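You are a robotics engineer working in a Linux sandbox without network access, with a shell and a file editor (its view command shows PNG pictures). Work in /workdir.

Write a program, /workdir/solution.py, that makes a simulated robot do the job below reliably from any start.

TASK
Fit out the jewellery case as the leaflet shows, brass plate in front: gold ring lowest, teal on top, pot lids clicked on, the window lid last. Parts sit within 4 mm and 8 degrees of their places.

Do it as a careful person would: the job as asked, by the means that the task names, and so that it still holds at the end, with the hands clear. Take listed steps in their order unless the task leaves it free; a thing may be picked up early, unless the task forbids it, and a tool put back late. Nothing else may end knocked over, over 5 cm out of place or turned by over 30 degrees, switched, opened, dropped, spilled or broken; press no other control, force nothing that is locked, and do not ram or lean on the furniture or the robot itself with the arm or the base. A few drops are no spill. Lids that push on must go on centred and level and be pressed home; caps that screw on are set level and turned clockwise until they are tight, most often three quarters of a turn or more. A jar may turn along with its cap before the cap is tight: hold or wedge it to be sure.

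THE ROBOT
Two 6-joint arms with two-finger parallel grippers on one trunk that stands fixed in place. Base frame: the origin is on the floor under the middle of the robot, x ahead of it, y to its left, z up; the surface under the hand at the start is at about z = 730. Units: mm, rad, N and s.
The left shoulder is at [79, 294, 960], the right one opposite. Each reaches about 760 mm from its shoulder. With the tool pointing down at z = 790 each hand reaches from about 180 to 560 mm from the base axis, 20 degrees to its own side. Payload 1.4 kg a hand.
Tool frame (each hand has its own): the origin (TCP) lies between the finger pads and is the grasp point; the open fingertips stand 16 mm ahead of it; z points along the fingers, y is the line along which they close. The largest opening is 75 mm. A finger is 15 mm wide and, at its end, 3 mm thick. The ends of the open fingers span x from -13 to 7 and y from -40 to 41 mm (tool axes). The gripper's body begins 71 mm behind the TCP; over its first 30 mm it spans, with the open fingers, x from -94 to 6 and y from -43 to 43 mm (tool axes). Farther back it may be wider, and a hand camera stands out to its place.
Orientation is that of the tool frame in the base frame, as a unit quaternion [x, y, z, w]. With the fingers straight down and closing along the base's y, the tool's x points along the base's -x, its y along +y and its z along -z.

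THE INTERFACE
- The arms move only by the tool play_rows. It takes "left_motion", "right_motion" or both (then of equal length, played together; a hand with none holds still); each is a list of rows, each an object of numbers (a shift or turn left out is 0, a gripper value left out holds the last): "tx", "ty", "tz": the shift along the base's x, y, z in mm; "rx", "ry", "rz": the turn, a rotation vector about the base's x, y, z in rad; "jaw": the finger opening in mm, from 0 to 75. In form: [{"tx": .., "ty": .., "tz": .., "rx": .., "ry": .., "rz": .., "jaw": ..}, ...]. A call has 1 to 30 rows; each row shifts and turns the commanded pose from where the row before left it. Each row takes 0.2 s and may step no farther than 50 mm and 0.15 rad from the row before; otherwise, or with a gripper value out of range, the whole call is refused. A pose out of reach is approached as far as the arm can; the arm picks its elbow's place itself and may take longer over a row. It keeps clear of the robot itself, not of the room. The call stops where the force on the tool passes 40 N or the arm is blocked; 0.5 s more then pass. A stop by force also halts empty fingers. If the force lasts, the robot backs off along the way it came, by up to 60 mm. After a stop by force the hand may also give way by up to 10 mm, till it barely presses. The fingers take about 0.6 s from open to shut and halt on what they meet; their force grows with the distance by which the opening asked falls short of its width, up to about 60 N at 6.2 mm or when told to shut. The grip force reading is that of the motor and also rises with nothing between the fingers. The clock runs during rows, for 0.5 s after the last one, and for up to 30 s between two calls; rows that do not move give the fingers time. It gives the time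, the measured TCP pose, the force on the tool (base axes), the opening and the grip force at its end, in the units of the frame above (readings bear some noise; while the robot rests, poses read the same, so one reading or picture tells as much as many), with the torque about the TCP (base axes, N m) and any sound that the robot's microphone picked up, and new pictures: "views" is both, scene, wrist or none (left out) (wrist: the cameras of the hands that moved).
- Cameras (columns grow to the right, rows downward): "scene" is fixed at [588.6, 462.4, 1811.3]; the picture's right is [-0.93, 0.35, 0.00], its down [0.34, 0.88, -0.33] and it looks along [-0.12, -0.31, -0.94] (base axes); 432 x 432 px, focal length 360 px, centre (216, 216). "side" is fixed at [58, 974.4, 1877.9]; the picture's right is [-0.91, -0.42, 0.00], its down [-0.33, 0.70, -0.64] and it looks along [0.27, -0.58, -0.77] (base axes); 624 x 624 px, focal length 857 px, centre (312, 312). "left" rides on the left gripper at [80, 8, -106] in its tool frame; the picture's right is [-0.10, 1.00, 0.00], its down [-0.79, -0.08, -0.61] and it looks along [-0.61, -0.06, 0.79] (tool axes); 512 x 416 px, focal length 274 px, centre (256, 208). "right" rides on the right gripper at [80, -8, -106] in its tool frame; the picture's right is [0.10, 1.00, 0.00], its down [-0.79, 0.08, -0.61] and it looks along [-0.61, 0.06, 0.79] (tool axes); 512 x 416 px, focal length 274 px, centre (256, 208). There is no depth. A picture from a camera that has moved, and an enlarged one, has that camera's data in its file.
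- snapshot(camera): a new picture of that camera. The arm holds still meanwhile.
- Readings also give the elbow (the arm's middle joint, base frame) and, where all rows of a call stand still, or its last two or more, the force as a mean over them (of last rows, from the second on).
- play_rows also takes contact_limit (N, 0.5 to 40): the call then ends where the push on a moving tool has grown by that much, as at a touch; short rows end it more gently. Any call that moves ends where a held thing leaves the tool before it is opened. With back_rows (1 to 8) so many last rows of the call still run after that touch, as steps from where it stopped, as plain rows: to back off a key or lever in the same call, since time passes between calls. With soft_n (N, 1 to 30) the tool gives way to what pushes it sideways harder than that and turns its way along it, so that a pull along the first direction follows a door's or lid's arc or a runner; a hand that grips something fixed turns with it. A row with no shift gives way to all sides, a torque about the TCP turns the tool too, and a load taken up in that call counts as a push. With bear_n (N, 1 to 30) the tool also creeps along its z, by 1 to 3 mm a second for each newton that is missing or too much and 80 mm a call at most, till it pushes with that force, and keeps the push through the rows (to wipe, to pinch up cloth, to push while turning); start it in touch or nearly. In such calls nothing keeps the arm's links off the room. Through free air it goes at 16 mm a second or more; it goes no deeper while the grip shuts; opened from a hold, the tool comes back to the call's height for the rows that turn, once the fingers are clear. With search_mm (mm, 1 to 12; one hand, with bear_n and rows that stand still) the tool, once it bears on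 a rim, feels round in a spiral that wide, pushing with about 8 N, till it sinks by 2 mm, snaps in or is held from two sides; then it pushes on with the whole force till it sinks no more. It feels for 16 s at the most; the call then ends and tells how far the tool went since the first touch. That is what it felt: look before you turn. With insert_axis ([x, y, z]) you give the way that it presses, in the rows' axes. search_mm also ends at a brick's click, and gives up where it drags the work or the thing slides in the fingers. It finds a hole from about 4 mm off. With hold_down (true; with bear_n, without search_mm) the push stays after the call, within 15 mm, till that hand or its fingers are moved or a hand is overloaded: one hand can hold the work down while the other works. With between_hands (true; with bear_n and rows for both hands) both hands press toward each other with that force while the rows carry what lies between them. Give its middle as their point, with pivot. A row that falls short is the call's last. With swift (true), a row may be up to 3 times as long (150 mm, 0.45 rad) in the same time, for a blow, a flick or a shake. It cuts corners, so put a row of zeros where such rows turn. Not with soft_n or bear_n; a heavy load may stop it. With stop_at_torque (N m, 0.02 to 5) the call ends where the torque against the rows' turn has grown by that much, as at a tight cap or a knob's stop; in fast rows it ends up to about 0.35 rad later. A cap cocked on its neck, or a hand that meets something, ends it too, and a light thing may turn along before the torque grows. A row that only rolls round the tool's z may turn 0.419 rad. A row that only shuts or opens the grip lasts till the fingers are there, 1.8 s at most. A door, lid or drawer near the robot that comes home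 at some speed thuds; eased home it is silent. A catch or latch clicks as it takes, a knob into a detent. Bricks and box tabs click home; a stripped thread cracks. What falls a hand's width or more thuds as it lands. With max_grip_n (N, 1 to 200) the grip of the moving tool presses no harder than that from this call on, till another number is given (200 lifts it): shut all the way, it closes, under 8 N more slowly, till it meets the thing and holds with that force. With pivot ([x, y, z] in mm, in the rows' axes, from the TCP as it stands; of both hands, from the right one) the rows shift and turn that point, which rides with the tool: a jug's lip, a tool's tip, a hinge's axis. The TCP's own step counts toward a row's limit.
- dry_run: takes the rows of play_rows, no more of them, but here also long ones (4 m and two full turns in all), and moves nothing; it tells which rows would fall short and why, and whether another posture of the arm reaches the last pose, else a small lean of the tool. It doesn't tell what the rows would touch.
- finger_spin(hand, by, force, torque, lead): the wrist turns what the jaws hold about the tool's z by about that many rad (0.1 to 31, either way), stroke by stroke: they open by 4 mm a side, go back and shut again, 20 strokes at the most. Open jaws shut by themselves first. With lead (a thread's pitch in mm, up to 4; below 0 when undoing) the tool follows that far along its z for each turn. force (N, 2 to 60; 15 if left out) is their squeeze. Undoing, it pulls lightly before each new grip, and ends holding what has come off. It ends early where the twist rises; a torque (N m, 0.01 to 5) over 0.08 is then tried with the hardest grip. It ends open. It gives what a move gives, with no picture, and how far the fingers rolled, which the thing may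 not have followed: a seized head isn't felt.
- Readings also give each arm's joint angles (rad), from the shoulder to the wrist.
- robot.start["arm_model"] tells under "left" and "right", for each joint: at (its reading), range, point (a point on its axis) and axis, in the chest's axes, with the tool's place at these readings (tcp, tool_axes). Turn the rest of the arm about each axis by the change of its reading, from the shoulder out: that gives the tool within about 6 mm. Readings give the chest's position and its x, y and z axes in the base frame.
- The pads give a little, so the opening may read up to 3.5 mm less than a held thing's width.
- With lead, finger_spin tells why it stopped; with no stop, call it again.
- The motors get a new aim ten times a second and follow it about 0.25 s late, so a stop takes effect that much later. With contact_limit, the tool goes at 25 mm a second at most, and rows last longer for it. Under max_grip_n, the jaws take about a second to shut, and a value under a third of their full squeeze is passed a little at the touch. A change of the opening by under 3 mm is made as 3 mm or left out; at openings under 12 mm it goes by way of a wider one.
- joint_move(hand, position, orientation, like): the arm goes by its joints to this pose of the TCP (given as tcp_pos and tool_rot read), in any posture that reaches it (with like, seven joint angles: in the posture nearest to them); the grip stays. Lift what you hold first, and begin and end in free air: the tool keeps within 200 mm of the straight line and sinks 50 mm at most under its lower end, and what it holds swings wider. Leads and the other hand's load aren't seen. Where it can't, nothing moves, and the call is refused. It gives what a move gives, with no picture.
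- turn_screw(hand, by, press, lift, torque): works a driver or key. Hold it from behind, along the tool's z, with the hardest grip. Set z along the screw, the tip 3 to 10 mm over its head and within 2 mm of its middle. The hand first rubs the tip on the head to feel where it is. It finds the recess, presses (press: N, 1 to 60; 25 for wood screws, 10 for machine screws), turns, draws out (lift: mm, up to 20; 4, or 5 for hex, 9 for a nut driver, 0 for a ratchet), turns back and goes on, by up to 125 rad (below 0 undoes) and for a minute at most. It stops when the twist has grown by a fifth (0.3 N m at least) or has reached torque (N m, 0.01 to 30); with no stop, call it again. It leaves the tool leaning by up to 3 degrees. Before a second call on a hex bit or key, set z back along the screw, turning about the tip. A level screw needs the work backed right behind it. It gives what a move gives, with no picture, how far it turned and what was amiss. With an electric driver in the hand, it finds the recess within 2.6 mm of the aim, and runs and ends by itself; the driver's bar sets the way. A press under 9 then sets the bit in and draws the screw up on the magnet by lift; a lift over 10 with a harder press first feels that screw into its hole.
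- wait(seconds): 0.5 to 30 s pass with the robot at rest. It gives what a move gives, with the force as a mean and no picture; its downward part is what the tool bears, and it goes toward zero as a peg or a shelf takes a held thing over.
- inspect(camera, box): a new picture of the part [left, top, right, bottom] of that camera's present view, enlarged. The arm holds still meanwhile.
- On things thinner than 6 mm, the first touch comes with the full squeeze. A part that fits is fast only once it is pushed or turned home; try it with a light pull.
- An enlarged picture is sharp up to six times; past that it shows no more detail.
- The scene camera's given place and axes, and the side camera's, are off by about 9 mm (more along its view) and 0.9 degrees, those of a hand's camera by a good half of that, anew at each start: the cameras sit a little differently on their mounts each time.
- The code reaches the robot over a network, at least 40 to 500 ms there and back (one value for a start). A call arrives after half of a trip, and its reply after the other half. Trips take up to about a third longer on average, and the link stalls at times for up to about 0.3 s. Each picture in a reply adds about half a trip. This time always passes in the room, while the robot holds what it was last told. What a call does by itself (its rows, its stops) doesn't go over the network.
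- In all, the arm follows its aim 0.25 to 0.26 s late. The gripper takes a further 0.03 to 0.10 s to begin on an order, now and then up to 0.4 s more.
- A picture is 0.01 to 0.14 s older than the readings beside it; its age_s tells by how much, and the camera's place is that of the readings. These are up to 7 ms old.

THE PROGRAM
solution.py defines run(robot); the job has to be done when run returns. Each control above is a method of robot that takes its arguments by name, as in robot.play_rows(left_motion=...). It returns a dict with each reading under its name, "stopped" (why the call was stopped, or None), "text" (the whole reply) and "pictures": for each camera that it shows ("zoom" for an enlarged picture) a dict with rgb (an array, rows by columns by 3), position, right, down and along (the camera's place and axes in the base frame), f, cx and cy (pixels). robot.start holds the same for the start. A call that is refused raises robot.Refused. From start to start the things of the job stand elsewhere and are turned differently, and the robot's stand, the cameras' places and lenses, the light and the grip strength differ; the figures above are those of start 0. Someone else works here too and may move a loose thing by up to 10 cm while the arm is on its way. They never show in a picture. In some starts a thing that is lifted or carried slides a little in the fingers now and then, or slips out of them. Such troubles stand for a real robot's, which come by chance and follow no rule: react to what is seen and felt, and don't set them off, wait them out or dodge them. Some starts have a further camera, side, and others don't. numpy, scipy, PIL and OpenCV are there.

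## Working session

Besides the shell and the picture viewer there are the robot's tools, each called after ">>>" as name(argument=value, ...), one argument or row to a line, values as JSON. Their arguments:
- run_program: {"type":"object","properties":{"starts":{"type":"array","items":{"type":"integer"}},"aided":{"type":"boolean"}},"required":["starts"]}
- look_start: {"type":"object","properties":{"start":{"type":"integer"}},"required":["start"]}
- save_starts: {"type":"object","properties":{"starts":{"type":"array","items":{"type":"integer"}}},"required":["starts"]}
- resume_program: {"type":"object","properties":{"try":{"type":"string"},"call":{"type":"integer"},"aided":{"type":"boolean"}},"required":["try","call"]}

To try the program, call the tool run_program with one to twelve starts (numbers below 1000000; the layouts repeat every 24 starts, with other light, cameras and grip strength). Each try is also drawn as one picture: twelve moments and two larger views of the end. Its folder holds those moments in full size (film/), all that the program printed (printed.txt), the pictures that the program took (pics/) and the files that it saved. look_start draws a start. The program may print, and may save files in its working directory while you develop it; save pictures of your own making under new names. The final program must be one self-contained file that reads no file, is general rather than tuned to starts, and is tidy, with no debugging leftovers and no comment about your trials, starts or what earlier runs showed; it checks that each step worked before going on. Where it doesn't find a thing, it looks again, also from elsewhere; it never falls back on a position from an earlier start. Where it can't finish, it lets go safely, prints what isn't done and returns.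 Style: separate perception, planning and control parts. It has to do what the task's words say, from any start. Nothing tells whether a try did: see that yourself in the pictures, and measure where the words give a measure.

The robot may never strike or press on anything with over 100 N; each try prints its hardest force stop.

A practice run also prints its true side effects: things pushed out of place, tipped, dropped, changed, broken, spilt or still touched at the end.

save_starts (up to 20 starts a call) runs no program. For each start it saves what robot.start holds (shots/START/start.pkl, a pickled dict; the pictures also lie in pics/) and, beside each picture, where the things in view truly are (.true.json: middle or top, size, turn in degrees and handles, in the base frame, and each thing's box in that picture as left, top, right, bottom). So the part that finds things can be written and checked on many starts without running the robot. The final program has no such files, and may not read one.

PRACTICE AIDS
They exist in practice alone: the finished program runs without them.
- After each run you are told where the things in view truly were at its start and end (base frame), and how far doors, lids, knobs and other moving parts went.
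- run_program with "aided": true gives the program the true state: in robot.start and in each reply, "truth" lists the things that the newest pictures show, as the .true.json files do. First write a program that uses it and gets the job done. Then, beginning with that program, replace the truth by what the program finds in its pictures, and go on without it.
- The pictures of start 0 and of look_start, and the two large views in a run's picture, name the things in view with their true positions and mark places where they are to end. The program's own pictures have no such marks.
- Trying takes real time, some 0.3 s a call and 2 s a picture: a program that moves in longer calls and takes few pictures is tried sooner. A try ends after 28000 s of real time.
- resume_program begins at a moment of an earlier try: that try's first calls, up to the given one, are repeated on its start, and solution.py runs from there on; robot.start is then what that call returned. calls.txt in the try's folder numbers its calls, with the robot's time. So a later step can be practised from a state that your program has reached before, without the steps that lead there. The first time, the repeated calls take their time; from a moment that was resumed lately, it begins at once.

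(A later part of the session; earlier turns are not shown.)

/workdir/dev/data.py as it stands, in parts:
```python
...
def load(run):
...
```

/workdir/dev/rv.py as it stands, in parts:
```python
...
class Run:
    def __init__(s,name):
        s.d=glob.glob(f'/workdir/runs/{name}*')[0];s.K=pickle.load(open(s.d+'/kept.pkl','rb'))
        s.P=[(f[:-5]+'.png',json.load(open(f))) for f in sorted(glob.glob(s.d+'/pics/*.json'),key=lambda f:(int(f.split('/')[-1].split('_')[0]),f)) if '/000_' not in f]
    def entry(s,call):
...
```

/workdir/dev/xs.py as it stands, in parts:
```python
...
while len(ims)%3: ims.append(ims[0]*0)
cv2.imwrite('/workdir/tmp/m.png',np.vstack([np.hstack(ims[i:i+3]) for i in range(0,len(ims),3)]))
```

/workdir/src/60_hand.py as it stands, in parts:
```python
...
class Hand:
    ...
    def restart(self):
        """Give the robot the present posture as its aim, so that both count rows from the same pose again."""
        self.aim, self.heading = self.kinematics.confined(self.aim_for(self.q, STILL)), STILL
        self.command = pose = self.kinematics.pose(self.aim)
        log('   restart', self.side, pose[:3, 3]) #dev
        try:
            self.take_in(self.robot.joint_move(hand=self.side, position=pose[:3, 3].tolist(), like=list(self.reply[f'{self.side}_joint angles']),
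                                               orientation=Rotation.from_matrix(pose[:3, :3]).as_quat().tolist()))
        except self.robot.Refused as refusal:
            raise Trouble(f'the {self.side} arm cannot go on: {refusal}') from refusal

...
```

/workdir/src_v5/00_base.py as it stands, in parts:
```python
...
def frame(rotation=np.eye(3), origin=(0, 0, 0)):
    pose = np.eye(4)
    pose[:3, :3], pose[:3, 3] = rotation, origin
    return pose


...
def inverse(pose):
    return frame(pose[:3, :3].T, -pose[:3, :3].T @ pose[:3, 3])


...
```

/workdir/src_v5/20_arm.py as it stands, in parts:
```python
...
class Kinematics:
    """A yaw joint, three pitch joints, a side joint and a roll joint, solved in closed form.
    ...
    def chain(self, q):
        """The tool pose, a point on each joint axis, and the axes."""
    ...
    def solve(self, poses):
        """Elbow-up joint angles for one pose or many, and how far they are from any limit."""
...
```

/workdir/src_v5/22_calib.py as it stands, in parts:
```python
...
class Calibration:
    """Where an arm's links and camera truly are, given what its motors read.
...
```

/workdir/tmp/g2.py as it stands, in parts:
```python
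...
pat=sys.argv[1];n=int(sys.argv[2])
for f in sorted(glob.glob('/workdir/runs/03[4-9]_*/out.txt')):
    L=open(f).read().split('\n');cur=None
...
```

>>> run_program(
  starts=[169,170,173,177,179,184,189,182,181,174],
)

```text
start 169: the program ran to its end; ended at 998 s after 412 calls; force stops 0; side effects: none; picture: runs/042_start169/film.png
truly, at the start (base frame, mm): walnut jewellery case middle [544.0, 30.0, 764.0], turned -90.0 degrees; long divider middle [435.0, 310.0, 758.0], turned -90.0 degrees; short divider middle [395.0, 310.0, 758.0], turned -90.0 degrees; short divider middle [355.0, 310.0, 758.0], turned -90.0 degrees; pink ring roll middle [609.0, -271.0, 754.0], turned 162.0 degrees; pink ring roll middle [609.0, -130.0, 754.0], turned -107.0 degrees; pink ring roll middle [693.0, -338.0, 751.0], turned 89.0 degrees; blue watch pillow middle [535.0, -424.0, 754.0], turned -108.0 degrees; black ring post middle [332.0, 129.0, 758.0], turned -153.0 degrees; gold band ring middle [372.0, 10.0, 740.0], turned -92.0 degrees; silver band ring middle [374.0, -87.0, 740.0], turned 35.0 degrees; teal band ring middle [388.0, 59.0, 740.0], turned 100.0 degrees; white earring pot middle [500.0, -245.0, 752.0], turned -90.0 degrees; red earring pot middle [500.0, -330.0, 752.0], turned -90.0 degrees; green earring pot middle [500.0, -160.0, 752.0], turned -90.0 degrees; window lid middle [570.0, 310.0, 755.0], turned -90.0 degrees
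truly, at the end (base frame, mm): walnut jewellery case middle [544.0, 30.0, 764.0], turned -90.0 degrees; long divider middle [545.0, 30.0, 759.0], turned 90.0 degrees; short divider middle [546.0, -8.0, 759.0], turned 180.0 degrees; short divider middle [546.0, 68.0, 759.0], turned 180.0 degrees; pink ring roll middle [609.0, -271.0, 754.0], turned 162.0 degrees; pink ring roll middle [609.0, -130.0, 754.0], turned -107.0 degrees; pink ring roll middle [693.0, -338.0, 751.0], turned 89.0 degrees; blue watch pillow middle [589.0, -47.0, 760.0], turned -91.0 degrees; black ring post middle [585.0, 30.0, 764.0], turned -180.0 degrees; gold band ring middle [372.0, 10.0, 740.0], turned -92.0 degrees; silver band ring middle [374.0, -87.0, 740.0], turned 35.0 degrees; teal band ring middle [388.0, 59.0, 740.0], turned 100.0 degrees; white earring pot middle [500.0, -245.0, 752.0], turned -90.0 degrees; red earring pot middle [500.0, -330.0, 752.0], turned -90.0 degrees; green earring pot middle [500.0, -160.0, 752.0], turned -90.0 degrees; window lid middle [570.0, 310.0, 755.0], turned -90.0 degrees
Trying again: no arm can take the pillow to its place.
Trying again: no arm can take the pillow to its place.
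Trying again: no arm can take the pillow to its place.
Trying again: no arm can take the pillow to its place.
Trying again: no arm can take the pillow to its place.
Trying again: no arm can take the pillow to its place.
Trying again: no arm can take the pillow to its place.
Trying again: no arm can take the pillow to its place.
Trying again: no arm can take the pillow to its place.
Trying again: no arm can take the pillow to its place.
Trying again: no arm can take the pillow to its place.
Stopped: the pillow could not be brought to its place (no arm can take the pillow to its place).
Not done: pillow, ring roll, ring roll, ring roll, gold ring, silver ring, teal ring, green pot, red pot, white pot, green pot lid, red pot lid, white pot lid, window lid.

start 170: the program ran to its end; ended at 2742 s after 1627 calls; force stops 0; side effects: none; picture: runs/042_start170/film.png
truly, at the start (base frame, mm): walnut jewellery case middle [545.0, 220.0, 764.0], turned -90.0 degrees; long divider middle [436.0, 500.0, 758.0], turned -90.0 degrees; short divider middle [396.0, 500.0, 758.0], turned -90.0 degrees; short divider middle [356.0, 500.0, 758.0], turned -90.0 degrees; pink ring roll middle [333.0, -4.0, 754.0], turned -100.0 degrees; pink ring roll middle [568.0, -24.0, 754.0], turned 33.0 degrees; pink ring roll middle [316.0, -108.0, 753.0], turned 49.0 degrees; blue watch pillow middle [656.0, -55.0, 754.0], turned 56.0 degrees; black ring post middle [337.0, 347.0, 758.0], turned 86.0 degrees; gold band ring middle [386.0, 180.0, 740.0], turned -90.0 degrees; silver band ring middle [386.0, 120.0, 740.0], turned -90.0 degrees; teal band ring middle [386.0, 240.0, 740.0], turned -90.0 degrees; white earring pot middle [501.0, -55.0, 752.0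], turned -90.0 degrees; red earring pot middle [501.0, -140.0, 752.0], turned -90.0 degrees; green earring pot middle [482.0, 27.0, 752.0], turned 84.0 degrees; window lid middle [571.0, 500.0, 755.0], turned -90.0 degrees
truly, at the end (base frame, mm): walnut jewellery case middle [546.0, 219.0, 764.0], turned -90.0 degrees; long divider middle [547.0, 219.0, 759.0], turned -90.0 degrees; short divider middle [547.0, 181.0, 759.0], turned -180.0 degrees; short divider middle [547.0, 258.0, 759.0], turned 180.0 degrees; pink ring roll middle [586.0, 273.0, 760.0], turned -87.0 degrees; pink ring roll middle [586.0, 296.0, 760.0], turned 91.0 degrees; pink ring roll middle [587.0, 318.0, 760.0], turned 92.0 degrees; blue watch pillow middle [585.0, 143.0, 760.0], turned -90.0 degrees; black ring post middle [586.0, 219.0, 764.0], turned 167.0 degrees; gold band ring middle [584.0, 220.0, 754.0], turned -73.0 degrees; silver band ring middle [584.0, 219.0, 763.0], turned -61.0 degrees; teal band ring middle [585.0, 219.0, 772.0], turned -90.0 degrees; white earring pot middle [370.0, -3.0, 752.0], turned -28.0 degrees; red earring pot middle [508.0, 220.0, 758.0], turned -41.0 degrees; green earring pot middle [508.0, 143.0, 758.0], turned 137.0 degrees; window lid middle [571.0, 499.0, 755.0], turned -90.0 degrees
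Trying again: the white pot lid does not go in.
Trying again: the case is not where it was.
Trying again: the white pot lid does not come off its pot.
Trying again: the white pot has come down on the wall of its seat.
Trying again: the fingers did not close on the white pot.
Trying again: the fingers did not close on the white pot.
Trying again: the fingers did not close on the white pot.
Trying again: the fingers did not close on the white pot.
Trying again: the fingers did not close on the white pot.
Trying again: the fingers did not close on the white pot.
Trying again: the fingers did not close on the white pot.
Trying again: the fingers did not close on the white pot.
Trying again: the white pot could not be brought to its place (the fingers did not close on the white pot).
Trying again: no arm can take the white pot lid to its place.
Trying again: no arm can take the white pot lid to its place.
Trying again: no arm can take the white pot lid to its place.
Trying again: no arm can take the white pot lid to its place.
Trying again: the fingers did not close on the white pot lid.
Trying again: the fingers did not close on the white pot lid.
Trying again: the fingers did not close on the white pot lid.
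Stopped: the white pot lid could not be brought to its place (the fingers did not close on the white pot lid).
Not done: white pot lid, window lid.

start 173: the program ran to its end; ended at 1524 s after 612 calls; force stops 0; side effects: none; picture: runs/042_start173/film.png
truly, at the start (base frame, mm): walnut jewellery case middle [594.0, 130.0, 764.0], turned -90.0 degrees; long divider middle [485.0, 410.0, 758.0], turned -90.0 degrees; short divider middle [445.0, 410.0, 758.0], turned -90.0 degrees; short divider middle [405.0, 410.0, 758.0], turned -90.0 degrees; pink ring roll middle [763.0, -172.0, 748.0], turned -175.0 degrees; pink ring roll middle [436.0, -313.0, 754.0], turned -80.0 degrees; pink ring roll middle [670.0, -205.0, 754.0], turned -8.0 degrees; blue watch pillow middle [704.0, -330.0, 753.0], turned 124.0 degrees; black ring post middle [376.0, 159.0, 758.0], turned -2.0 degrees; gold band ring middle [435.0, 90.0, 740.0], turned -90.0 degrees; silver band ring middle [435.0, 30.0, 740.0], turned -90.0 degrees; teal band ring middle [452.0, 169.0, 740.0], turned -122.0 degrees; white earring pot middle [550.0, -145.0, 752.0], turned -90.0 degrees; red earring pot middle [552.0, -211.0, 752.0], turned -71.0 degrees; green earring pot middle [558.0, -73.0, 752.0], turned -162.0 degrees; window lid middle [620.0, 410.0, 755.0], turned -90.0 degrees
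truly, at the end (base frame, mm): walnut jewellery case middle [594.0, 130.0, 764.0], turned -90.0 degrees; long divider middle [595.0, 130.0, 759.0], turned 90.0 degrees; short divider middle [595.0, 92.0, 759.0], turned -180.0 degrees; short divider middle [595.0, 168.0, 759.0], turned -180.0 degrees; pink ring roll middle [763.0, -172.0, 748.0], turned -175.0 degrees; pink ring roll middle [635.0, 228.0, 760.0], turned -91.0 degrees; pink ring roll middle [636.0, 184.0, 760.0], turned 90.0 degrees; blue watch pillow middle [634.0, 55.0, 760.0], turned 90.0 degrees; black ring post middle [634.0, 130.0, 764.0], turned 12.0 degrees; gold band ring middle [435.0, 90.0, 740.0], turned -90.0 degrees; silver band ring middle [435.0, 30.0, 740.0], turned -90.0 degrees; teal band ring middle [452.0, 169.0, 740.0], turned -122.0 degrees; white earring pot middle [550.0, -145.0, 752.0], turned -90.0 degrees; red earring pot middle [552.0, -211.0, 752.0], turned -71.0 degrees; green earring pot middle [558.0, -73.0, 752.0], turned -162.0 degrees; window lid middle [620.0, 410.0, 755.0], turned -90.0 degrees
Trying again: the fingers did not close on the pillow.
Trying again: the fingers did not close on the pillow.
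Trying again: the fingers did not close on the pillow.
Trying again: the fingers did not close on the pillow.
Trying again: the ring roll is not under the hand.
Trying again: no arm can take the ring roll to its place.
Trying again: no arm can take the ring roll to its place.
Trying again: no arm can take the ring roll to its place.
Trying again: no arm can take the ring roll to its place.
Trying again: no arm can take the ring roll to its place.
Trying again: no arm can take the ring roll to its place.
Trying again: no arm can take the ring roll to its place.
Trying again: no arm can take the ring roll to its place.
Trying again: no arm can take the ring roll to its place.
Trying again: no arm can take the ring roll to its place.
Trying again: no arm can take the ring roll to its place.
Stopped: the ring roll could not be brought to its place (no arm can take the ring roll to its place).
Not done: ring roll, gold ring, silver ring, teal ring, green pot, red pot, white pot, green pot lid, red pot lid, white pot lid, window lid.

start 177: the program ran to its end; ended at 2715 s after 1412 calls; force stops 0; side effects: none; picture: runs/042_start177/film.png
truly, at the start (base frame, mm): walnut jewellery case middle [394.0, 130.0, 764.0], turned -90.0 degrees; long divider middle [285.0, 410.0, 758.0], turned -90.0 degrees; short divider middle [245.0, 410.0, 758.0], turned -90.0 degrees; short divider middle [205.0, 410.0, 758.0], turned -90.0 degrees; pink ring roll middle [531.0, -310.0, 752.0], turned 55.0 degrees; pink ring roll middle [531.0, -243.0, 752.0], turned -81.0 degrees; pink ring roll middle [450.0, -160.0, 754.0], turned -85.0 degrees; blue watch pillow middle [440.0, -291.0, 754.0], turned 50.0 degrees; black ring post middle [209.0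, 252.0, 758.0], turned 171.0 degrees; gold band ring middle [235.0, 90.0, 740.0], turned -90.0 degrees; silver band ring middle [235.0, 30.0, 740.0], turned -90.0 degrees; teal band ring middle [235.0, 150.0, 740.0], turned -90.0 degrees; white earring pot middle [363.0, -135.0, 752.0], turned 21.0 degrees; red earring pot middle [350.0, -230.0, 752.0], turned -90.0 degrees; green earring pot middle [350.0, -60.0, 752.0], turned -90.0 degrees; window lid middle [420.0, 410.0, 755.0], turned -90.0 degrees
truly, at the end (base frame, mm): walnut jewellery case middle [394.0, 130.0, 764.0], turned -90.0 degrees; long divider middle [395.0, 129.0, 759.0], turned 90.0 degrees; short divider middle [395.0, 91.0, 759.0], turned 180.0 degrees; short divider middle [395.0, 168.0, 759.0], turned 180.0 degrees; pink ring roll middle [436.0, 184.0, 760.0], turned 90.0 degrees; pink ring roll middle [433.0, 205.0, 760.0], turned 90.0 degrees; pink ring roll middle [436.0, 229.0, 760.0], turned -89.0 degrees; blue watch pillow middle [433.0, 55.0, 760.0], turned 89.0 degrees; black ring post middle [434.0, 130.0, 764.0], turned 158.0 degrees; gold band ring middle [433.0, 130.0, 754.0], turned -17.0 degrees; silver band ring middle [433.0, 129.0, 763.0], turned -15.0 degrees; teal band ring middle [433.0, 129.0, 772.0], turned -29.0 degrees; white earring pot middle [356.0, 205.0, 758.0], turned 79.0 degrees; red earring pot middle [356.0, 129.0, 758.0], turned -88.0 degrees; green earring pot middle [356.0, 53.0, 758.0], turned 131.0 degrees; window lid middle [396.0, 130.0, 805.0], turned -90.0 degrees
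Trying again: the green pot lid does not go in.
Trying again: the green pot lid does not come off its pot.

start 179: the program ran to its end; ended at 2252 s after 1362 calls; force stops 0; side effects: none; picture: runs/042_start179/film.png
truly, at the start (base frame, mm): walnut jewellery case middle [436.0, 227.0, 764.0], turned -90.0 degrees; long divider middle [326.0, 507.0, 758.0], turned -90.0 degrees; short divider middle [286.0, 507.0, 758.0], turned -90.0 degrees; short divider middle [246.0, 507.0, 758.0], turned -90.0 degrees; pink ring roll middle [475.0, 6.0, 754.0], turned 13.0 degrees; pink ring roll middle [300.0, -202.0, 754.0], turned -121.0 degrees; pink ring roll middle [535.0, -86.0, 754.0], turned -82.0 degrees; blue watch pillow middle [574.0, -154.0, 752.0], turned -99.0 degrees; black ring post middle [282.0, 335.0, 758.0], turned 108.0 degrees; gold band ring middle [277.0, 187.0, 740.0], turned -90.0 degrees; silver band ring middle [277.0, 127.0, 740.0], turned -90.0 degrees; teal band ring middle [277.0, 247.0, 740.0], turned -90.0 degrees; white earring pot middle [399.0, -31.0, 752.0], turned -122.0 degrees; red earring pot middle [380.0, -144.0, 752.0], turned -67.0 degrees; green earring pot middle [382.0, 49.0, 752.0], turned 116.0 degrees; window lid middle [461.0, 507.0, 755.0], turned -90.0 degrees
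truly, at the end (base frame, mm): walnut jewellery case middle [436.0, 227.0, 764.0], turned -90.0 degrees; long divider middle [437.0, 226.0, 759.0], turned 90.0 degrees; short divider middle [437.0, 188.0, 759.0], turned 180.0 degrees; short divider middle [437.0, 265.0, 759.0], turned 180.0 degrees; pink ring roll middle [477.0, 282.0, 760.0], turned 91.0 degrees; pink ring roll middle [476.0, 327.0, 760.0], turned -88.0 degrees; pink ring roll middle [475.0, 304.0, 760.0], turned -91.0 degrees; blue watch pillow middle [477.0, 149.0, 760.0], turned -91.0 degrees; black ring post middle [476.0, 227.0, 764.0], turned 104.0 degrees; gold band ring middle [475.0, 226.0, 754.0], turned -106.0 degrees; silver band ring middle [475.0, 227.0, 763.0], turned -34.0 degrees; teal band ring middle [475.0, 227.0, 772.0], turned -46.0 degrees; white earring pot middle [398.0, 304.0, 758.0], turned -78.0 degrees; red earring pot middle [397.0, 227.0, 758.0], turned -18.0 degrees; green earring pot middle [397.0, 151.0, 758.0], turned -114.0 degrees; window lid middle [438.0, 226.0, 805.0], turned -90.0 degrees
Trying again: the white pot lid does not go in.
Trying again: the white pot lid does not go in.

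start 184: the program ran to its end; ended at 1960 s after 1065 calls; force stops 0; side effects: none; picture: runs/042_start184/film.png
truly, at the start (base frame, mm): walnut jewellery case middle [444.0, 68.0, 764.0], turned -90.0 degrees; long divider middle [333.0, 347.0, 758.0], turned -90.0 degrees; short divider middle [293.0, 347.0, 758.0], turned -90.0 degrees; short divider middle [253.0, 347.0, 758.0], turned -90.0 degrees; pink ring roll middle [518.0, -336.0, 754.0], turned 70.0 degrees; pink ring roll middle [525.0, -122.0, 754.0], turned -82.0 degrees; pink ring roll middle [632.0, -205.0, 748.0], turned -33.0 degrees; blue watch pillow middle [502.0, -243.0, 754.0], turned 160.0 degrees; black ring post middle [306.0, 175.0, 758.0], turned -179.0 degrees; gold band ring middle [285.0, 27.0, 740.0], turned -90.0 degrees; silver band ring middle [285.0, -33.0, 740.0], turned -90.0 degrees; teal band ring middle [285.0, 87.0, 740.0], turned -90.0 degrees; white earring pot middle [402.0, -207.0, 752.0], turned -90.0 degrees; red earring pot middle [417.0, -310.0, 752.0], turned -24.0 degrees; green earring pot middle [401.0, -122.0, 752.0], turned -90.0 degrees; window lid middle [468.0, 348.0, 755.0], turned -90.0 degrees
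truly, at the end (base frame, mm): walnut jewellery case middle [444.0, 68.0, 764.0], turned -89.0 degrees; long divider middle [444.0, 68.0, 759.0], turned 91.0 degrees; short divider middle [445.0, 30.0, 759.0], turned -179.0 degrees; short divider middle [444.0, 106.0, 759.0], turned -179.0 degrees; pink ring roll middle [482.0, 166.0, 760.0], turned 93.0 degrees; pink ring roll middle [485.0, 122.0, 760.0], turned 92.0 degrees; pink ring roll middle [484.0, 144.0, 760.0], turned 91.0 degrees; blue watch pillow middle [485.0, -6.0, 760.0], turned -89.0 degrees; black ring post middle [484.0, 68.0, 764.0], turned -177.0 degrees; gold band ring middle [482.0, 67.0, 754.0], turned -11.0 degrees; silver band ring middle [483.0, 68.0, 763.0], turned -30.0 degrees; teal band ring middle [483.0, 68.0, 772.0], turned -60.0 degrees; white earring pot middle [405.0, 144.0, 758.0], turned -31.0 degrees; red earring pot middle [404.0, 67.0, 758.0], turned -17.0 degrees; green earring pot middle [406.0, -8.0, 758.0], turned -61.0 degrees; window lid middle [445.0, 68.0, 805.0], turned -89.0 degrees

start 189: the program ran to its end; ended at 1265 s after 549 calls; force stops 0; side effects: none; picture: runs/042_start189/film.png
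truly, at the start (base frame, mm): walnut jewellery case middle [443.0, 108.0, 764.0], turned -90.0 degrees; long divider middle [335.0, 389.0, 758.0], turned -90.0 degrees; short divider middle [295.0, 389.0, 758.0], turned -90.0 degrees; short divider middle [255.0, 390.0, 758.0], turned -90.0 degrees; pink ring roll middle [408.0, -300.0, 754.0], turned -94.0 degrees; pink ring roll middle [595.0, -152.0, 751.0], turned 76.0 degrees; pink ring roll middle [497.0, -77.0, 754.0], turned 133.0 degrees; blue watch pillow middle [497.0, -326.0, 754.0], turned 85.0 degrees; black ring post middle [226.0, 139.0, 758.0], turned 96.0 degrees; gold band ring middle [283.0, 69.0, 740.0], turned -90.0 degrees; silver band ring middle [283.0, 9.0, 740.0], turned -90.0 degrees; teal band ring middle [284.0, 129.0, 740.0], turned -90.0 degrees; white earring pot middle [390.0, -159.0, 752.0], turned -170.0 degrees; red earring pot middle [397.0, -251.0, 752.0], turned -90.0 degrees; green earring pot middle [415.0, -77.0, 752.0], turned 104.0 degrees; window lid middle [470.0, 388.0, 755.0], turned -90.0 degrees
truly, at the end (base frame, mm): walnut jewellery case middle [443.0, 109.0, 764.0], turned -90.0 degrees; long divider middle [443.0, 109.0, 759.0], turned 90.0 degrees; short divider middle [443.0, 70.0, 759.0], turned 180.0 degrees; short divider middle [444.0, 147.0, 759.0], turned 180.0 degrees; pink ring roll middle [517.0, -224.0, 754.0], turned -87.0 degrees; pink ring roll middle [595.0, -152.0, 751.0], turned 76.0 degrees; pink ring roll middle [497.0, -77.0, 754.0], turned 133.0 degrees; blue watch pillow middle [497.0, -326.0, 754.0], turned 85.0 degrees; black ring post middle [483.0, 109.0, 764.0], turned 161.0 degrees; gold band ring middle [283.0, 69.0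, 740.0], turned -90.0 degrees; silver band ring middle [283.0, 9.0, 740.0], turned -90.0 degrees; teal band ring middle [284.0, 129.0, 740.0], turned -90.0 degrees; white earring pot middle [390.0, -159.0, 752.0], turned -170.0 degrees; red earring pot middle [397.0, -251.0, 752.0], turned -90.0 degrees; green earring pot middle [415.0, -77.0, 752.0], turned 104.0 degrees; window lid middle [470.0, 388.0, 755.0], turned -90.0 degrees
Trying again: the right arm stopped: stopped in row 3 (right hand): the arm was blocked; the commanded pose is now the measured one.
Trying again: the right arm stopped: stopped in row 4 (right hand): the arm was blocked; the commanded pose is now the measured one.
Trying again: the right arm stopped: stopped in row 3 (right hand): the arm was blocked; the commanded pose is now the measured one.
Trying again: the right arm stopped: stopped in row 3 (right hand): the arm was blocked; the commanded pose is now the measured one.
Trying again: the right arm stopped: stopped in row 3 (right hand): the arm was blocked; the commanded pose is now the measured one.
Trying again: the right arm stopped: stopped in row 3 (right hand): the arm was blocked; the commanded pose is now the measured one.
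Trying again: the right arm stopped: stopped in row 3 (right hand): the arm was blocked; the commanded pose is now the measured one.
Trying again: the right arm stopped: stopped in row 3 (right hand): the arm was blocked; the commanded pose is now the measured one.
Trying again: the right arm stopped: stopped in row 3 (right hand): the arm was blocked; the commanded pose is now the measured one.
Trying again: the case is not where it was.
Trying again: the right arm stopped: stopped in row 3 (right hand): the arm was blocked; the commanded pose is now the measured one.
Trying again: the right arm stopped: stopped in row 3 (right hand): the arm was blocked; the commanded pose is now the measured one.
Stopped: the ring roll could not be brought to its place (the right arm stopped: stopped in row 3 (right hand): the arm was blocked; the commanded pose is now the measured one).
Not done: ring roll, pillow, ring roll, ring roll, gold ring, silver ring, teal ring, green pot, red pot, white pot, green pot lid, red pot lid, white pot lid, window lid.

start 182: the program ran to its end; ended at 1911 s after 1077 calls; force stops 0; side effects: none; picture: runs/042_start182/film.png
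truly, at the start (base frame, mm): walnut jewellery case middle [494.0, 130.0, 764.0], turned -90.0 degrees; long divider middle [385.0, 410.0, 758.0], turned -90.0 degrees; short divider middle [345.0, 410.0, 758.0], turned -90.0 degrees; short divider middle [305.0, 410.0, 758.0], turned -90.0 degrees; pink ring roll middle [671.0, -145.0, 748.0], turned 31.0 degrees; pink ring roll middle [549.0, -86.0, 754.0], turned 89.0 degrees; pink ring roll middle [309.0, -312.0, 754.0], turned -72.0 degrees; blue watch pillow middle [565.0, -307.0, 754.0], turned -178.0 degrees; black ring post middle [316.0, 278.0, 758.0], turned 104.0 degrees; gold band ring middle [335.0, 90.0, 740.0], turned -90.0 degrees; silver band ring middle [351.0, 23.0, 740.0], turned 161.0 degrees; teal band ring middle [335.0, 150.0, 740.0], turned -90.0 degrees; white earring pot middle [450.0, -145.0, 752.0], turned -90.0 degrees; red earring pot middle [450.0, -230.0, 752.0], turned -90.0 degrees; green earring pot middle [450.0, -60.0, 752.0], turned -90.0 degrees; window lid middle [520.0, 410.0, 755.0], turned -90.0 degrees
truly, at the end (base frame, mm): walnut jewellery case middle [497.0, 129.0, 764.0], turned -91.0 degrees; long divider middle [498.0, 129.0, 759.0], turned 89.0 degrees; short divider middle [498.0, 91.0, 759.0], turned 179.0 degrees; short divider middle [499.0, 167.0, 759.0], turned 179.0 degrees; pink ring roll middle [538.0, 205.0, 760.0], turned 92.0 degrees; pink ring roll middle [539.0, 184.0, 760.0], turned 92.0 degrees; pink ring roll middle [540.0, 226.0, 760.0], turned -88.0 degrees; blue watch pillow middle [536.0, 51.0, 760.0], turned -92.0 degrees; black ring post middle [537.0, 128.0, 764.0], turned 123.0 degrees; gold band ring middle [537.0, 126.0,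 754.0], turned -63.0 degrees; silver band ring middle [537.0, 127.0, 763.0], turned -23.0 degrees; teal band ring middle [537.0, 129.0, 772.0], turned -68.0 degrees; white earring pot middle [460.0, 205.0, 758.0], turned -19.0 degrees; red earring pot middle [458.0, 129.0, 758.0], turned -64.0 degrees; green earring pot middle [457.0, 53.0, 758.0], turned -52.0 degrees; window lid middle [497.0, 129.0, 805.0], turned -91.0 degrees
Trying again: the case is not where it was.

start 181: the program ran to its end; ended at 2439 s after 1354 calls; force stops 0; side effects: none; picture: runs/042_start181/film.png
truly, at the start (base frame, mm): walnut jewellery case middle [593.0, 123.0, 764.0], turned -88.0 degrees; long divider middle [476.0, 400.0, 758.0], turned -88.0 degrees; short divider middle [436.0, 399.0, 758.0], turned -88.0 degrees; short divider middle [396.0, 398.0, 758.0], turned -88.0 degrees; pink ring roll middle [380.0, -253.0, 754.0], turned -87.0 degrees; pink ring roll middle [619.0, -357.0, 740.0], turned -90.0 degrees; pink ring roll middle [667.0, -61.0, 754.0], turned -53.0 degrees; blue watch pillow middle [631.0, -243.0, 754.0], turned -135.0 degrees; black ring post middle [365.0, 214.0, 757.0], turned 144.0 degrees; gold band ring middle [435.0, 79.0, 740.0], turned -88.0 degrees; silver band ring middle [446.0, 18.0, 740.0], turned -122.0 degrees; teal band ring middle [433.0, 139.0, 740.0], turned -88.0 degrees; white earring pot middle [556.0, -153.0, 752.0], turned -88.0 degrees; red earring pot middle [558.0, -238.0, 752.0], turned -88.0 degrees; green earring pot middle [572.0, -59.0, 752.0], turned 106.0 degrees; window lid middle [611.0, 404.0, 755.0], turned -88.0 degrees
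truly, at the end (base frame, mm): walnut jewellery case middle [593.0, 123.0, 764.0], turned -89.0 degrees; long divider middle [594.0, 123.0, 759.0], turned -89.0 degrees; short divider middle [595.0, 85.0, 759.0], turned -179.0 degrees; short divider middle [593.0, 161.0, 759.0], turned -179.0 degrees; pink ring roll middle [633.0, 223.0, 760.0], turned -87.0 degrees; pink ring roll middle [634.0, 179.0, 760.0], turned -88.0 degrees; pink ring roll middle [633.0, 200.0, 760.0], turned -89.0 degrees; blue watch pillow middle [635.0, 48.0, 760.0], turned 90.0 degrees; black ring post middle [633.0, 125.0, 764.0], turned -153.0 degrees; gold band ring middle [631.0, 125.0, 754.0], turned -58.0 degrees; silver band ring middle [632.0, 125.0, 763.0], turned -91.0 degrees; teal band ring middle [633.0, 125.0, 772.0], turned -76.0 degrees; white earring pot middle [553.0, 199.0, 758.0], turned -40.0 degrees; red earring pot middle [555.0, 122.0, 758.0], turned -36.0 degrees; green earring pot middle [557.0, 46.0, 758.0], turned 126.0 degrees; window lid middle [594.0, 123.0, 805.0], turned -89.0 degrees
Trying again: the short divider does not go in.
Trying again: the fingers did not get down beside the ring roll.

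start 174: the program ran to its end; ended at 2070 s after 1156 calls; force stops 0; side effects: none; picture: runs/042_start174/film.png
truly, at the start (base frame, mm): walnut jewellery case middle [544.0, 80.0, 764.0], turned -90.0 degrees; long divider middle [435.0, 360.0, 758.0], turned -90.0 degrees; short divider middle [395.0, 360.0, 758.0], turned -90.0 degrees; short divider middle [355.0, 360.0, 758.0], turned -90.0 degrees; pink ring roll middle [592.0, -335.0, 754.0], turned 63.0 degrees; pink ring roll middle [629.0, -147.0, 754.0], turned -108.0 degrees; pink ring roll middle [504.0, -385.0, 752.0], turned 54.0 degrees; blue watch pillow middle [671.0, -261.0, 753.0], turned 149.0 degrees; black ring post middle [354.0, 206.0, 758.0], turned -104.0 degrees; gold band ring middle [385.0, 40.0, 740.0], turned -90.0 degrees; silver band ring middle [385.0, -20.0, 740.0], turned -90.0 degrees; teal band ring middle [385.0, 100.0, 740.0], turned -90.0 degrees; white earring pot middle [500.0, -195.0, 752.0], turned -90.0 degrees; red earring pot middle [500.0, -280.0, 752.0], turned -90.0 degrees; green earring pot middle [500.0, -110.0, 752.0], turned -90.0 degrees; window lid middle [570.0, 360.0, 755.0], turned -90.0 degrees
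truly, at the end (base frame, mm): walnut jewellery case middle [544.0, 79.0, 764.0], turned -90.0 degrees; long divider middle [544.0, 79.0, 759.0], turned -90.0 degrees; short divider middle [545.0, 41.0, 759.0], turned -180.0 degrees; short divider middle [545.0, 117.0, 759.0], turned 180.0 degrees; pink ring roll middle [583.0, 134.0, 760.0], turned 90.0 degrees; pink ring roll middle [583.0, 156.0, 760.0], turned -90.0 degrees; pink ring roll middle [583.0, 179.0, 760.0], turned 93.0 degrees; blue watch pillow middle [581.0, 4.0, 760.0], turned -89.0 degrees; black ring post middle [584.0, 80.0, 764.0], turned -128.0 degrees; gold band ring middle [584.0, 81.0, 754.0], turned -94.0 degrees; silver band ring middle [584.0, 80.0, 763.0], turned -77.0 degrees; teal band ring middle [583.0, 79.0, 772.0], turned -88.0 degrees; white earring pot middle [506.0, 155.0, 758.0], turned -139.0 degrees; red earring pot middle [506.0, 78.0, 758.0], turned -84.0 degrees; green earring pot middle [506.0, 3.0, 758.0], turned -108.0 degrees; window lid middle [545.0, 78.0, 805.0], turned -90.0 degrees
Trying again: the right arm stopped: stopped in row 8 (right hand): the held thing left the tool; the commanded pose is now the measured one.
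```

```bash
cd /workdir; cat > dev/pl.py <<'E'
"""pl.py RUN first last -> list pictures;  pl.py RUN n n n ... m -> montage"""
import sys,glob,json,cv2,numpy as np
d=glob.glob('/workdir/runs/'+sys.argv[1]+'*')[0]
P={}
for f in glob.glob(d+'/pics/*.json'):
    if 'true' in f: continue
    P.setdefault(int(f.split('/')[-1].split('_')[0]),[]).append(f)
if sys.argv[-1]=='m':
    T=[]
    for n in sys.argv[2:-1]:
        for f in P[int(n)]:
            im=cv2.resize(cv2.imread(f[:-5]+'.png'),(512,416));cv2.putText(im,f.split('/')[-1][:-5],(3,410),0,.6,(0,255,255),1);T.append(im)
    c=3 if len(T)<=9 else 4
    while len(T)%c: T.append(T[0]*0)
    cv2.imwrite('/workdir/tmp/m.png',np.vstack([np.hstack(T[i:i+c]) for i in range(0,len(T),c)]))
else:
    for n in sorted(P):
        if int(sys.argv[2])<=n<=int(sys.argv[3]):
            for f in P[n]:
                j=json.load(open(f));print(n,f.split('_')[-1][:-5],np.round(j['position']).astype(int).tolist(),np.round(j['along'],2).tolist(),round(j['f']))
E
python3 dev/pl.py 042_start189 290 700; awk '{print $1":"substr($4,1,1)}' runs/042_start189/calls.txt | sed -n '270,550p' | tr '\n' ' '
```

```text
290 left [212, 207, 1015] [0.1, -0.51, -0.86] 274
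291 left [179, 165, 947] [0.32, -0.25, -0.91] 274
294 zoom [181, 164, 913] [0.31, -0.24, -0.92] 630
303 left [409, 89, 962] [0.56, 0.15, -0.82] 274
304 zoom [409, 89, 962] [0.56, 0.15, -0.82] 568
309 left [409, 87, 947] [0.55, 0.16, -0.82] 274
310 zoom [409, 87, 947] [0.55, 0.16, -0.82] 568
322 left [410, 82, 897] [0.54, 0.19, -0.82] 274
323 zoom [410, 82, 897] [0.54, 0.19, -0.82] 568
325 left [412, 87, 892] [0.53, 0.17, -0.83] 274
326 zoom [412, 87, 892] [0.53, 0.17, -0.83] 568
330 left [410, 86, 893] [0.53, 0.17, -0.83] 274
331 zoom [410, 86, 893] [0.53, 0.17, -0.83] 568
336 left [469, 122, 961] [0.23, 0.32, -0.92] 274
337 zoom [470, 122, 961] [0.23, 0.32, -0.92] 793
340 right [258, -287, 870] [0.99, -0.07, -0.09] 274
341 right [256, -285, 870] [0.99, -0.07, -0.09] 274
344 zoom [258, -284, 831] [0.99, -0.08, -0.09] 578
352 right [314, 216, 896] [0.99, 0.11, -0.1] 274
354 zoom [314, 216, 896] [0.99, 0.11, -0.1] 573
359 right [314, 212, 892] [0.99, 0.13, -0.1] 274
360 zoom [315, 212, 892] [0.99, 0.13, -0.1] 573
375 right [315, 214, 903] [0.99, 0.12, -0.1] 274
376 zoom [316, 215, 904] [0.99, 0.12, -0.09] 573
382 right [311, 210, 888] [0.98, 0.13, -0.11] 274
383 zoom [311, 210, 888] [0.98, 0.13, -0.11] 573
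397 right [316, 216, 899] [0.99, 0.13, -0.09] 274
398 zoom [316, 216, 899] [0.99, 0.13, -0.09] 573
403 right [315, 211, 887] [0.99, 0.14, -0.08] 274
404 zoom [315, 211, 887] [0.99, 0.14, -0.08] 573
418 right [315, 217, 898] [0.99, 0.12, -0.09] 274
419 zoom [315, 217, 898] [0.99, 0.12, -0.09] 573
423 right [316, 211, 886] [0.99, 0.14, -0.09] 274
424 zoom [316, 210, 887] [0.99, 0.14, -0.09] 573
440 right [317, 214, 897] [0.99, 0.12, -0.09] 274
441 zoom [317, 214, 897] [0.99, 0.12, -0.09] 573
446 right [313, 210, 885] [0.98, 0.14, -0.1] 274
447 zoom [313, 210, 885] [0.98, 0.14, -0.1] 573
458 right [313, 213, 868] [0.99, 0.12, -0.06] 274
459 zoom [313, 213, 868] [0.99, 0.12, -0.06] 573
473 right [315, 216, 900] [0.99, 0.13, -0.09] 274
474 zoom [315, 216, 900] [0.99, 0.13, -0.09] 573
489 right [316, 216, 898] [0.99, 0.14, -0.09] 274
490 zoom [317, 217, 899] [0.99, 0.14, -0.09] 573
505 right [318, 217, 904] [0.99, 0.12, -0.09] 274
506 zoom [318, 217, 902] [0.99, 0.12, -0.09] 573
519 right [316, 215, 897] [0.98, 0.14, -0.11] 274
520 zoom [316, 216, 896] [0.98, 0.14, -0.11] 573
537 right [319, 217, 902] [0.99, 0.12, -0.08] 274
538 zoom [318, 216, 899] [0.99, 0.12, -0.09] 573
552 left [351, 154, 1032] [0.65, -0.36, -0.66] 274
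555 right [318, 216, 899] [0.99, 0.12, -0.1] 274
556 zoom [318, 216, 899] [0.99, 0.12, -0.1] 573
572 right [317, 215, 885] [0.99, 0.13, -0.11] 274
573 zoom [317, 215, 885] [0.99, 0.13, -0.11] 573
589 right [363, -227, 888] [0.99, 0.09, -0.09] 274
270:p 271:p 272:p 273:p 274:p 275:p 276:p 277:p 278:p 279:p 280:s 281:i 282:p 283:s 284:i 285:p 286:p 287:p 288:s 289:i 290:p 291:p 292:p 293:p 294:p 295:i 296:p 297:p 298:p 299:p 300:p 301:i 302:p 303:p 304:p 305:p 306:p 307:p 308:p 309:p 310:i 311:p 312:p 313:p 314:p 315:s 316:i 317:p 318:p 319:j 320:p 321:p 322:j 323:p 324:j 325:p 326:p 327:j 328:p 329:p 330:p 331:p 332:i 333:p 334:p 335:p 336:p 337:s 338:i 339:p 340:j 341:p 342:p 343:j 344:p 345:j 346:p 347:p 348:j 349:p 350:p 351:p 352:p 353:i 354:p 355:p 356:p 357:s 358:i 359:p 360:j 361:p 362:p 363:j 364:p 365:j 366:p 367:p 368:j 369:p 370:p 371:p 372:p 373:i 374:p 375:p 376:p 377:s 378:i 379:p 380:p 381:p 382:j 383:p 384:p 385:j 386:p 387:j 388:p 389:j 390:p 391:p 392:p 393:p 394:i 395:p 396:p 397:p 398:p 399:s 400:i 401:p 402:p 403:p 404:p 405:p 406:p 407:p 408:p 409:p 410:s 411:i 412:p 413:j 414:p 415:p 416:j 417:p 418:j 419:p 420:p 421:j 422:p 423:p 424:p 425:p 426:i 427:p 428:p 429:j 430:p 431:j 432:p 433:j 434:p 435:p 436:j 437:p 438:p 439:p 440:p 441:i 442:p 443:p 444:j 445:p 446:p 447:j 448:p 449:j 450:p 451:p 452:j 453:p 454:p 455:p 456:p 457:i 458:p 459:p 460:p 461:j 462:p 463:p 464:j 465:p 466:j 467:p 468:p 469:p 470:i 471:p 472:p 473:p 474:p 475:j 476:p 477:p 478:j 479:p 480:j 481:p 482:p 483:j 484:p 485:p 486:p 487:p 488:i 489:p 490:j 491:p 492:j 493:p 494:p 495:j 496:p 497:p 498:p 499:p 500:p 501:p 502:p 503:p 504:p 505:i 506:p 507:p 508:p 509:j 510:p 511:j 512:p 513:j 514:p 515:p 516:j 517:p 518:p 519:p 520:p 521:i 522:p 523:p 524:p 525:j 526:p 527:p 528:j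 529:p 530:j 531:p 532:p 533:j 534:p 535:p 536:p 537:p 538:p 539:p 540:p 541:p 542:p 543:p 544:p 545:p 546:p 547:p 548:p 549:p 
```

```bash
cd /workdir; python3 dev/pl.py 042_start189 341 352 359 360 458 552 m
```

```text
(no output)
```

View /workdir/tmp/m.png

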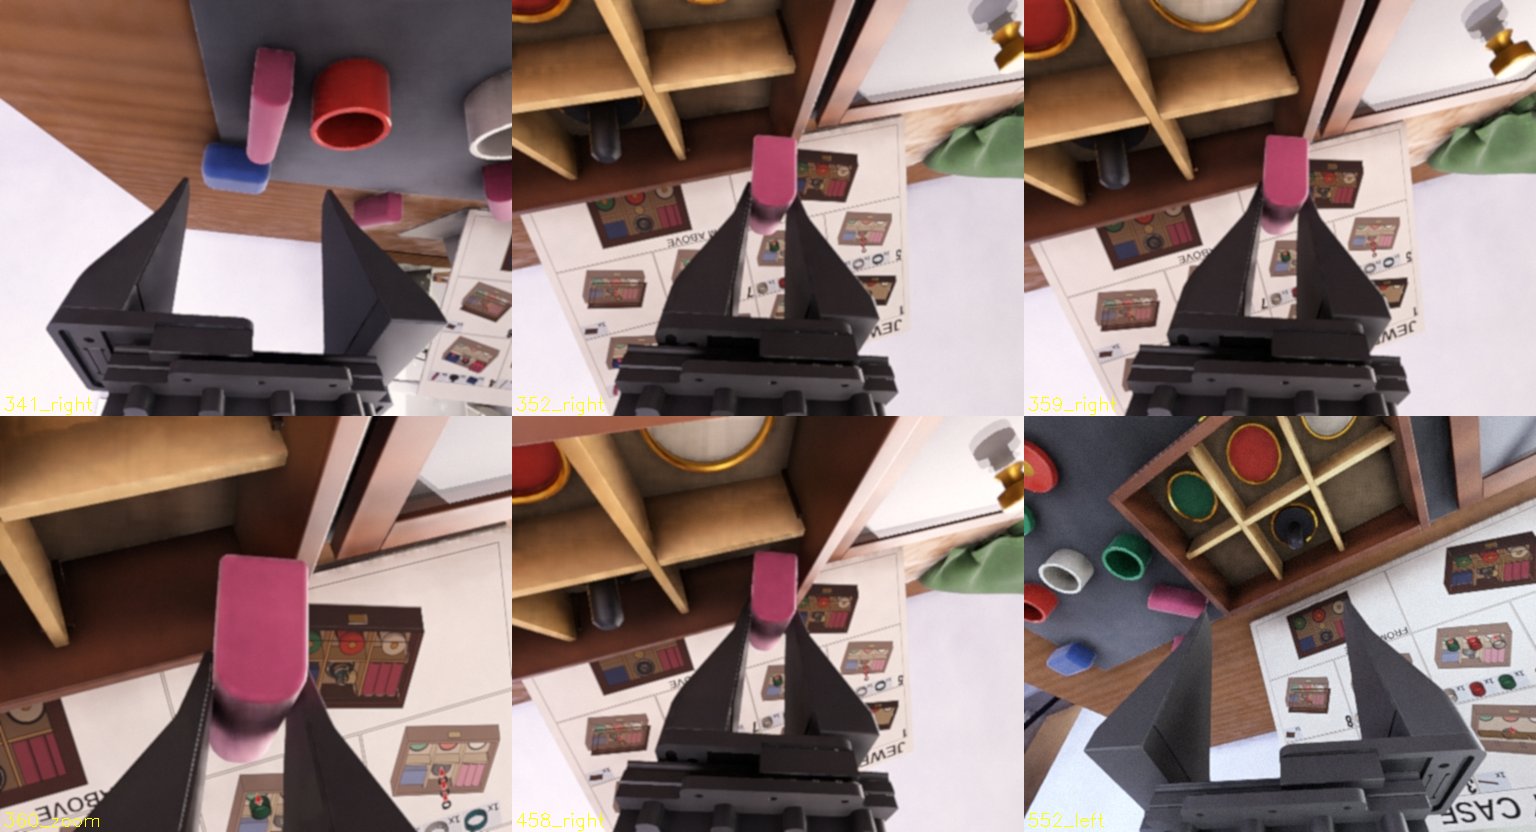

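```bash
cd /workdir; ls runs/042_start189/film; sed -n '305,330p' runs/042_start189/calls.txt | tr '\n' ';'; cat > tmp/b3.py <<'E'
exec(open('/workdir/dev/lib.py').read())
st=pickle.load(open('/workdir/shots/21/start.pkl','rb'));kin=Kinematics(st,'right')
print(st['arm_model']['right']['range']); print(kin.limits.round(2).tolist())
for n in (341,352,359,375,382,446,458):
    j=json.load(open(f'/workdir/runs/042_start189/pics/{n}_right.json'))
    cam=frame(np.array([j['right'],j['down'],j['along']]).T,j['position']);T=cam@inverse(Calibration(kin,st,'right').mount)
    q,room=kin.solve(T);print(n,T[:3,3].round().tolist(),q.round(2).tolist(),round(float(room),2),kin.chain(q)[1][2:5].round().tolist())
E
python3 tmp/b3.py
```

```text
00_0s.png
01_50s.png
02_81s.png
03_136s.png
04_227s.png
05_324s.png
06_406s.png
07_558s.png
08_777s.png
09_1008s.png
10_1117s.png
11_1265s.png
305 765.3 s play_rows;306 766.9 s play_rows;307 768.3 s play_rows;308 771.5 s play_rows;309 777.4 s play_rows;310 778.1 s inspect;311 781.2 s play_rows;312 782.8 s play_rows;313 784.4 s play_rows;314 786.0 s play_rows;315 786.5 s snapshot;316 787.2 s inspect;317 789.8 s play_rows;318 792.0 s play_rows;319 793.2 s joint_move;320 794.6 s play_rows;321 797.1 s play_rows;322 798.3 s joint_move;323 800.4 s play_rows;324 801.6 s joint_move;325 803.1 s play_rows;326 805.4 s play_rows;327 806.6 s joint_move;328 808.0 s play_rows;329 809.4 s play_rows;330 811.2 s play_rows;[[-2.58309, 3.01942], [-1.53589, 2.05949], [0.0, 0.0], [0.03491, 3.05433], [-1.53589, 1.53589], [0.03491, 3.10669], [-2.05949, 2.05949]]
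[[-2.58, -1.54, 0.03, -1.54, -1.54, -2.06], [3.02, 2.06, 3.05, 1.54, 1.54, 2.06]]
341 [387.0, -295.0, 856.0] [0.09, -0.09, 2.64, -0.22, 0.18, 0.13] 0.41 [[57.0, -300.0, 1223.0], [242.0, -284.0, 1052.0], [296.0, -280.0, 1001.0]]
352 [444.0, 230.0, 881.0] [1.0, 1.05, 0.87, 0.44, 0.43, 1.01] 0.43 [[194.0, -91.0, 1092.0], [330.0, 120.0, 1067.0], [359.0, 164.0, 1015.0]]
359 [444.0, 229.0, 877.0] [0.99, 1.0, 0.99, 0.32, 0.39, 1.03] 0.55 [[194.0, -98.0, 1103.0], [331.0, 109.0, 1057.0], [361.0, 154.0, 1007.0]]
375 [444.0, 230.0, 888.0] [0.99, 1.01, 0.93, 0.39, 0.4, 1.02] 0.49 [[193.0, -97.0, 1101.0], [331.0, 113.0, 1070.0], [360.0, 158.0, 1020.0]]
382 [440.0, 227.0, 871.0] [0.99, 1.0, 1.0, 0.33, 0.39, 1.02] 0.56 [[193.0, -97.0, 1102.0], [330.0, 109.0, 1055.0], [359.0, 154.0, 1003.0]]
446 [442.0, 229.0, 869.0] [0.99, 1.02, 0.98, 0.33, 0.39, 1.0] 0.54 [[194.0, -96.0, 1099.0], [331.0, 112.0, 1053.0], [360.0, 156.0, 1002.0]]
458 [443.0, 229.0, 859.0] [1.0, 1.01, 1.07, 0.21, 0.43, 1.01] 0.63 [[192.0, -96.0, 1101.0], [324.0, 109.0, 1035.0], [354.0, 155.0, 986.0]]
```

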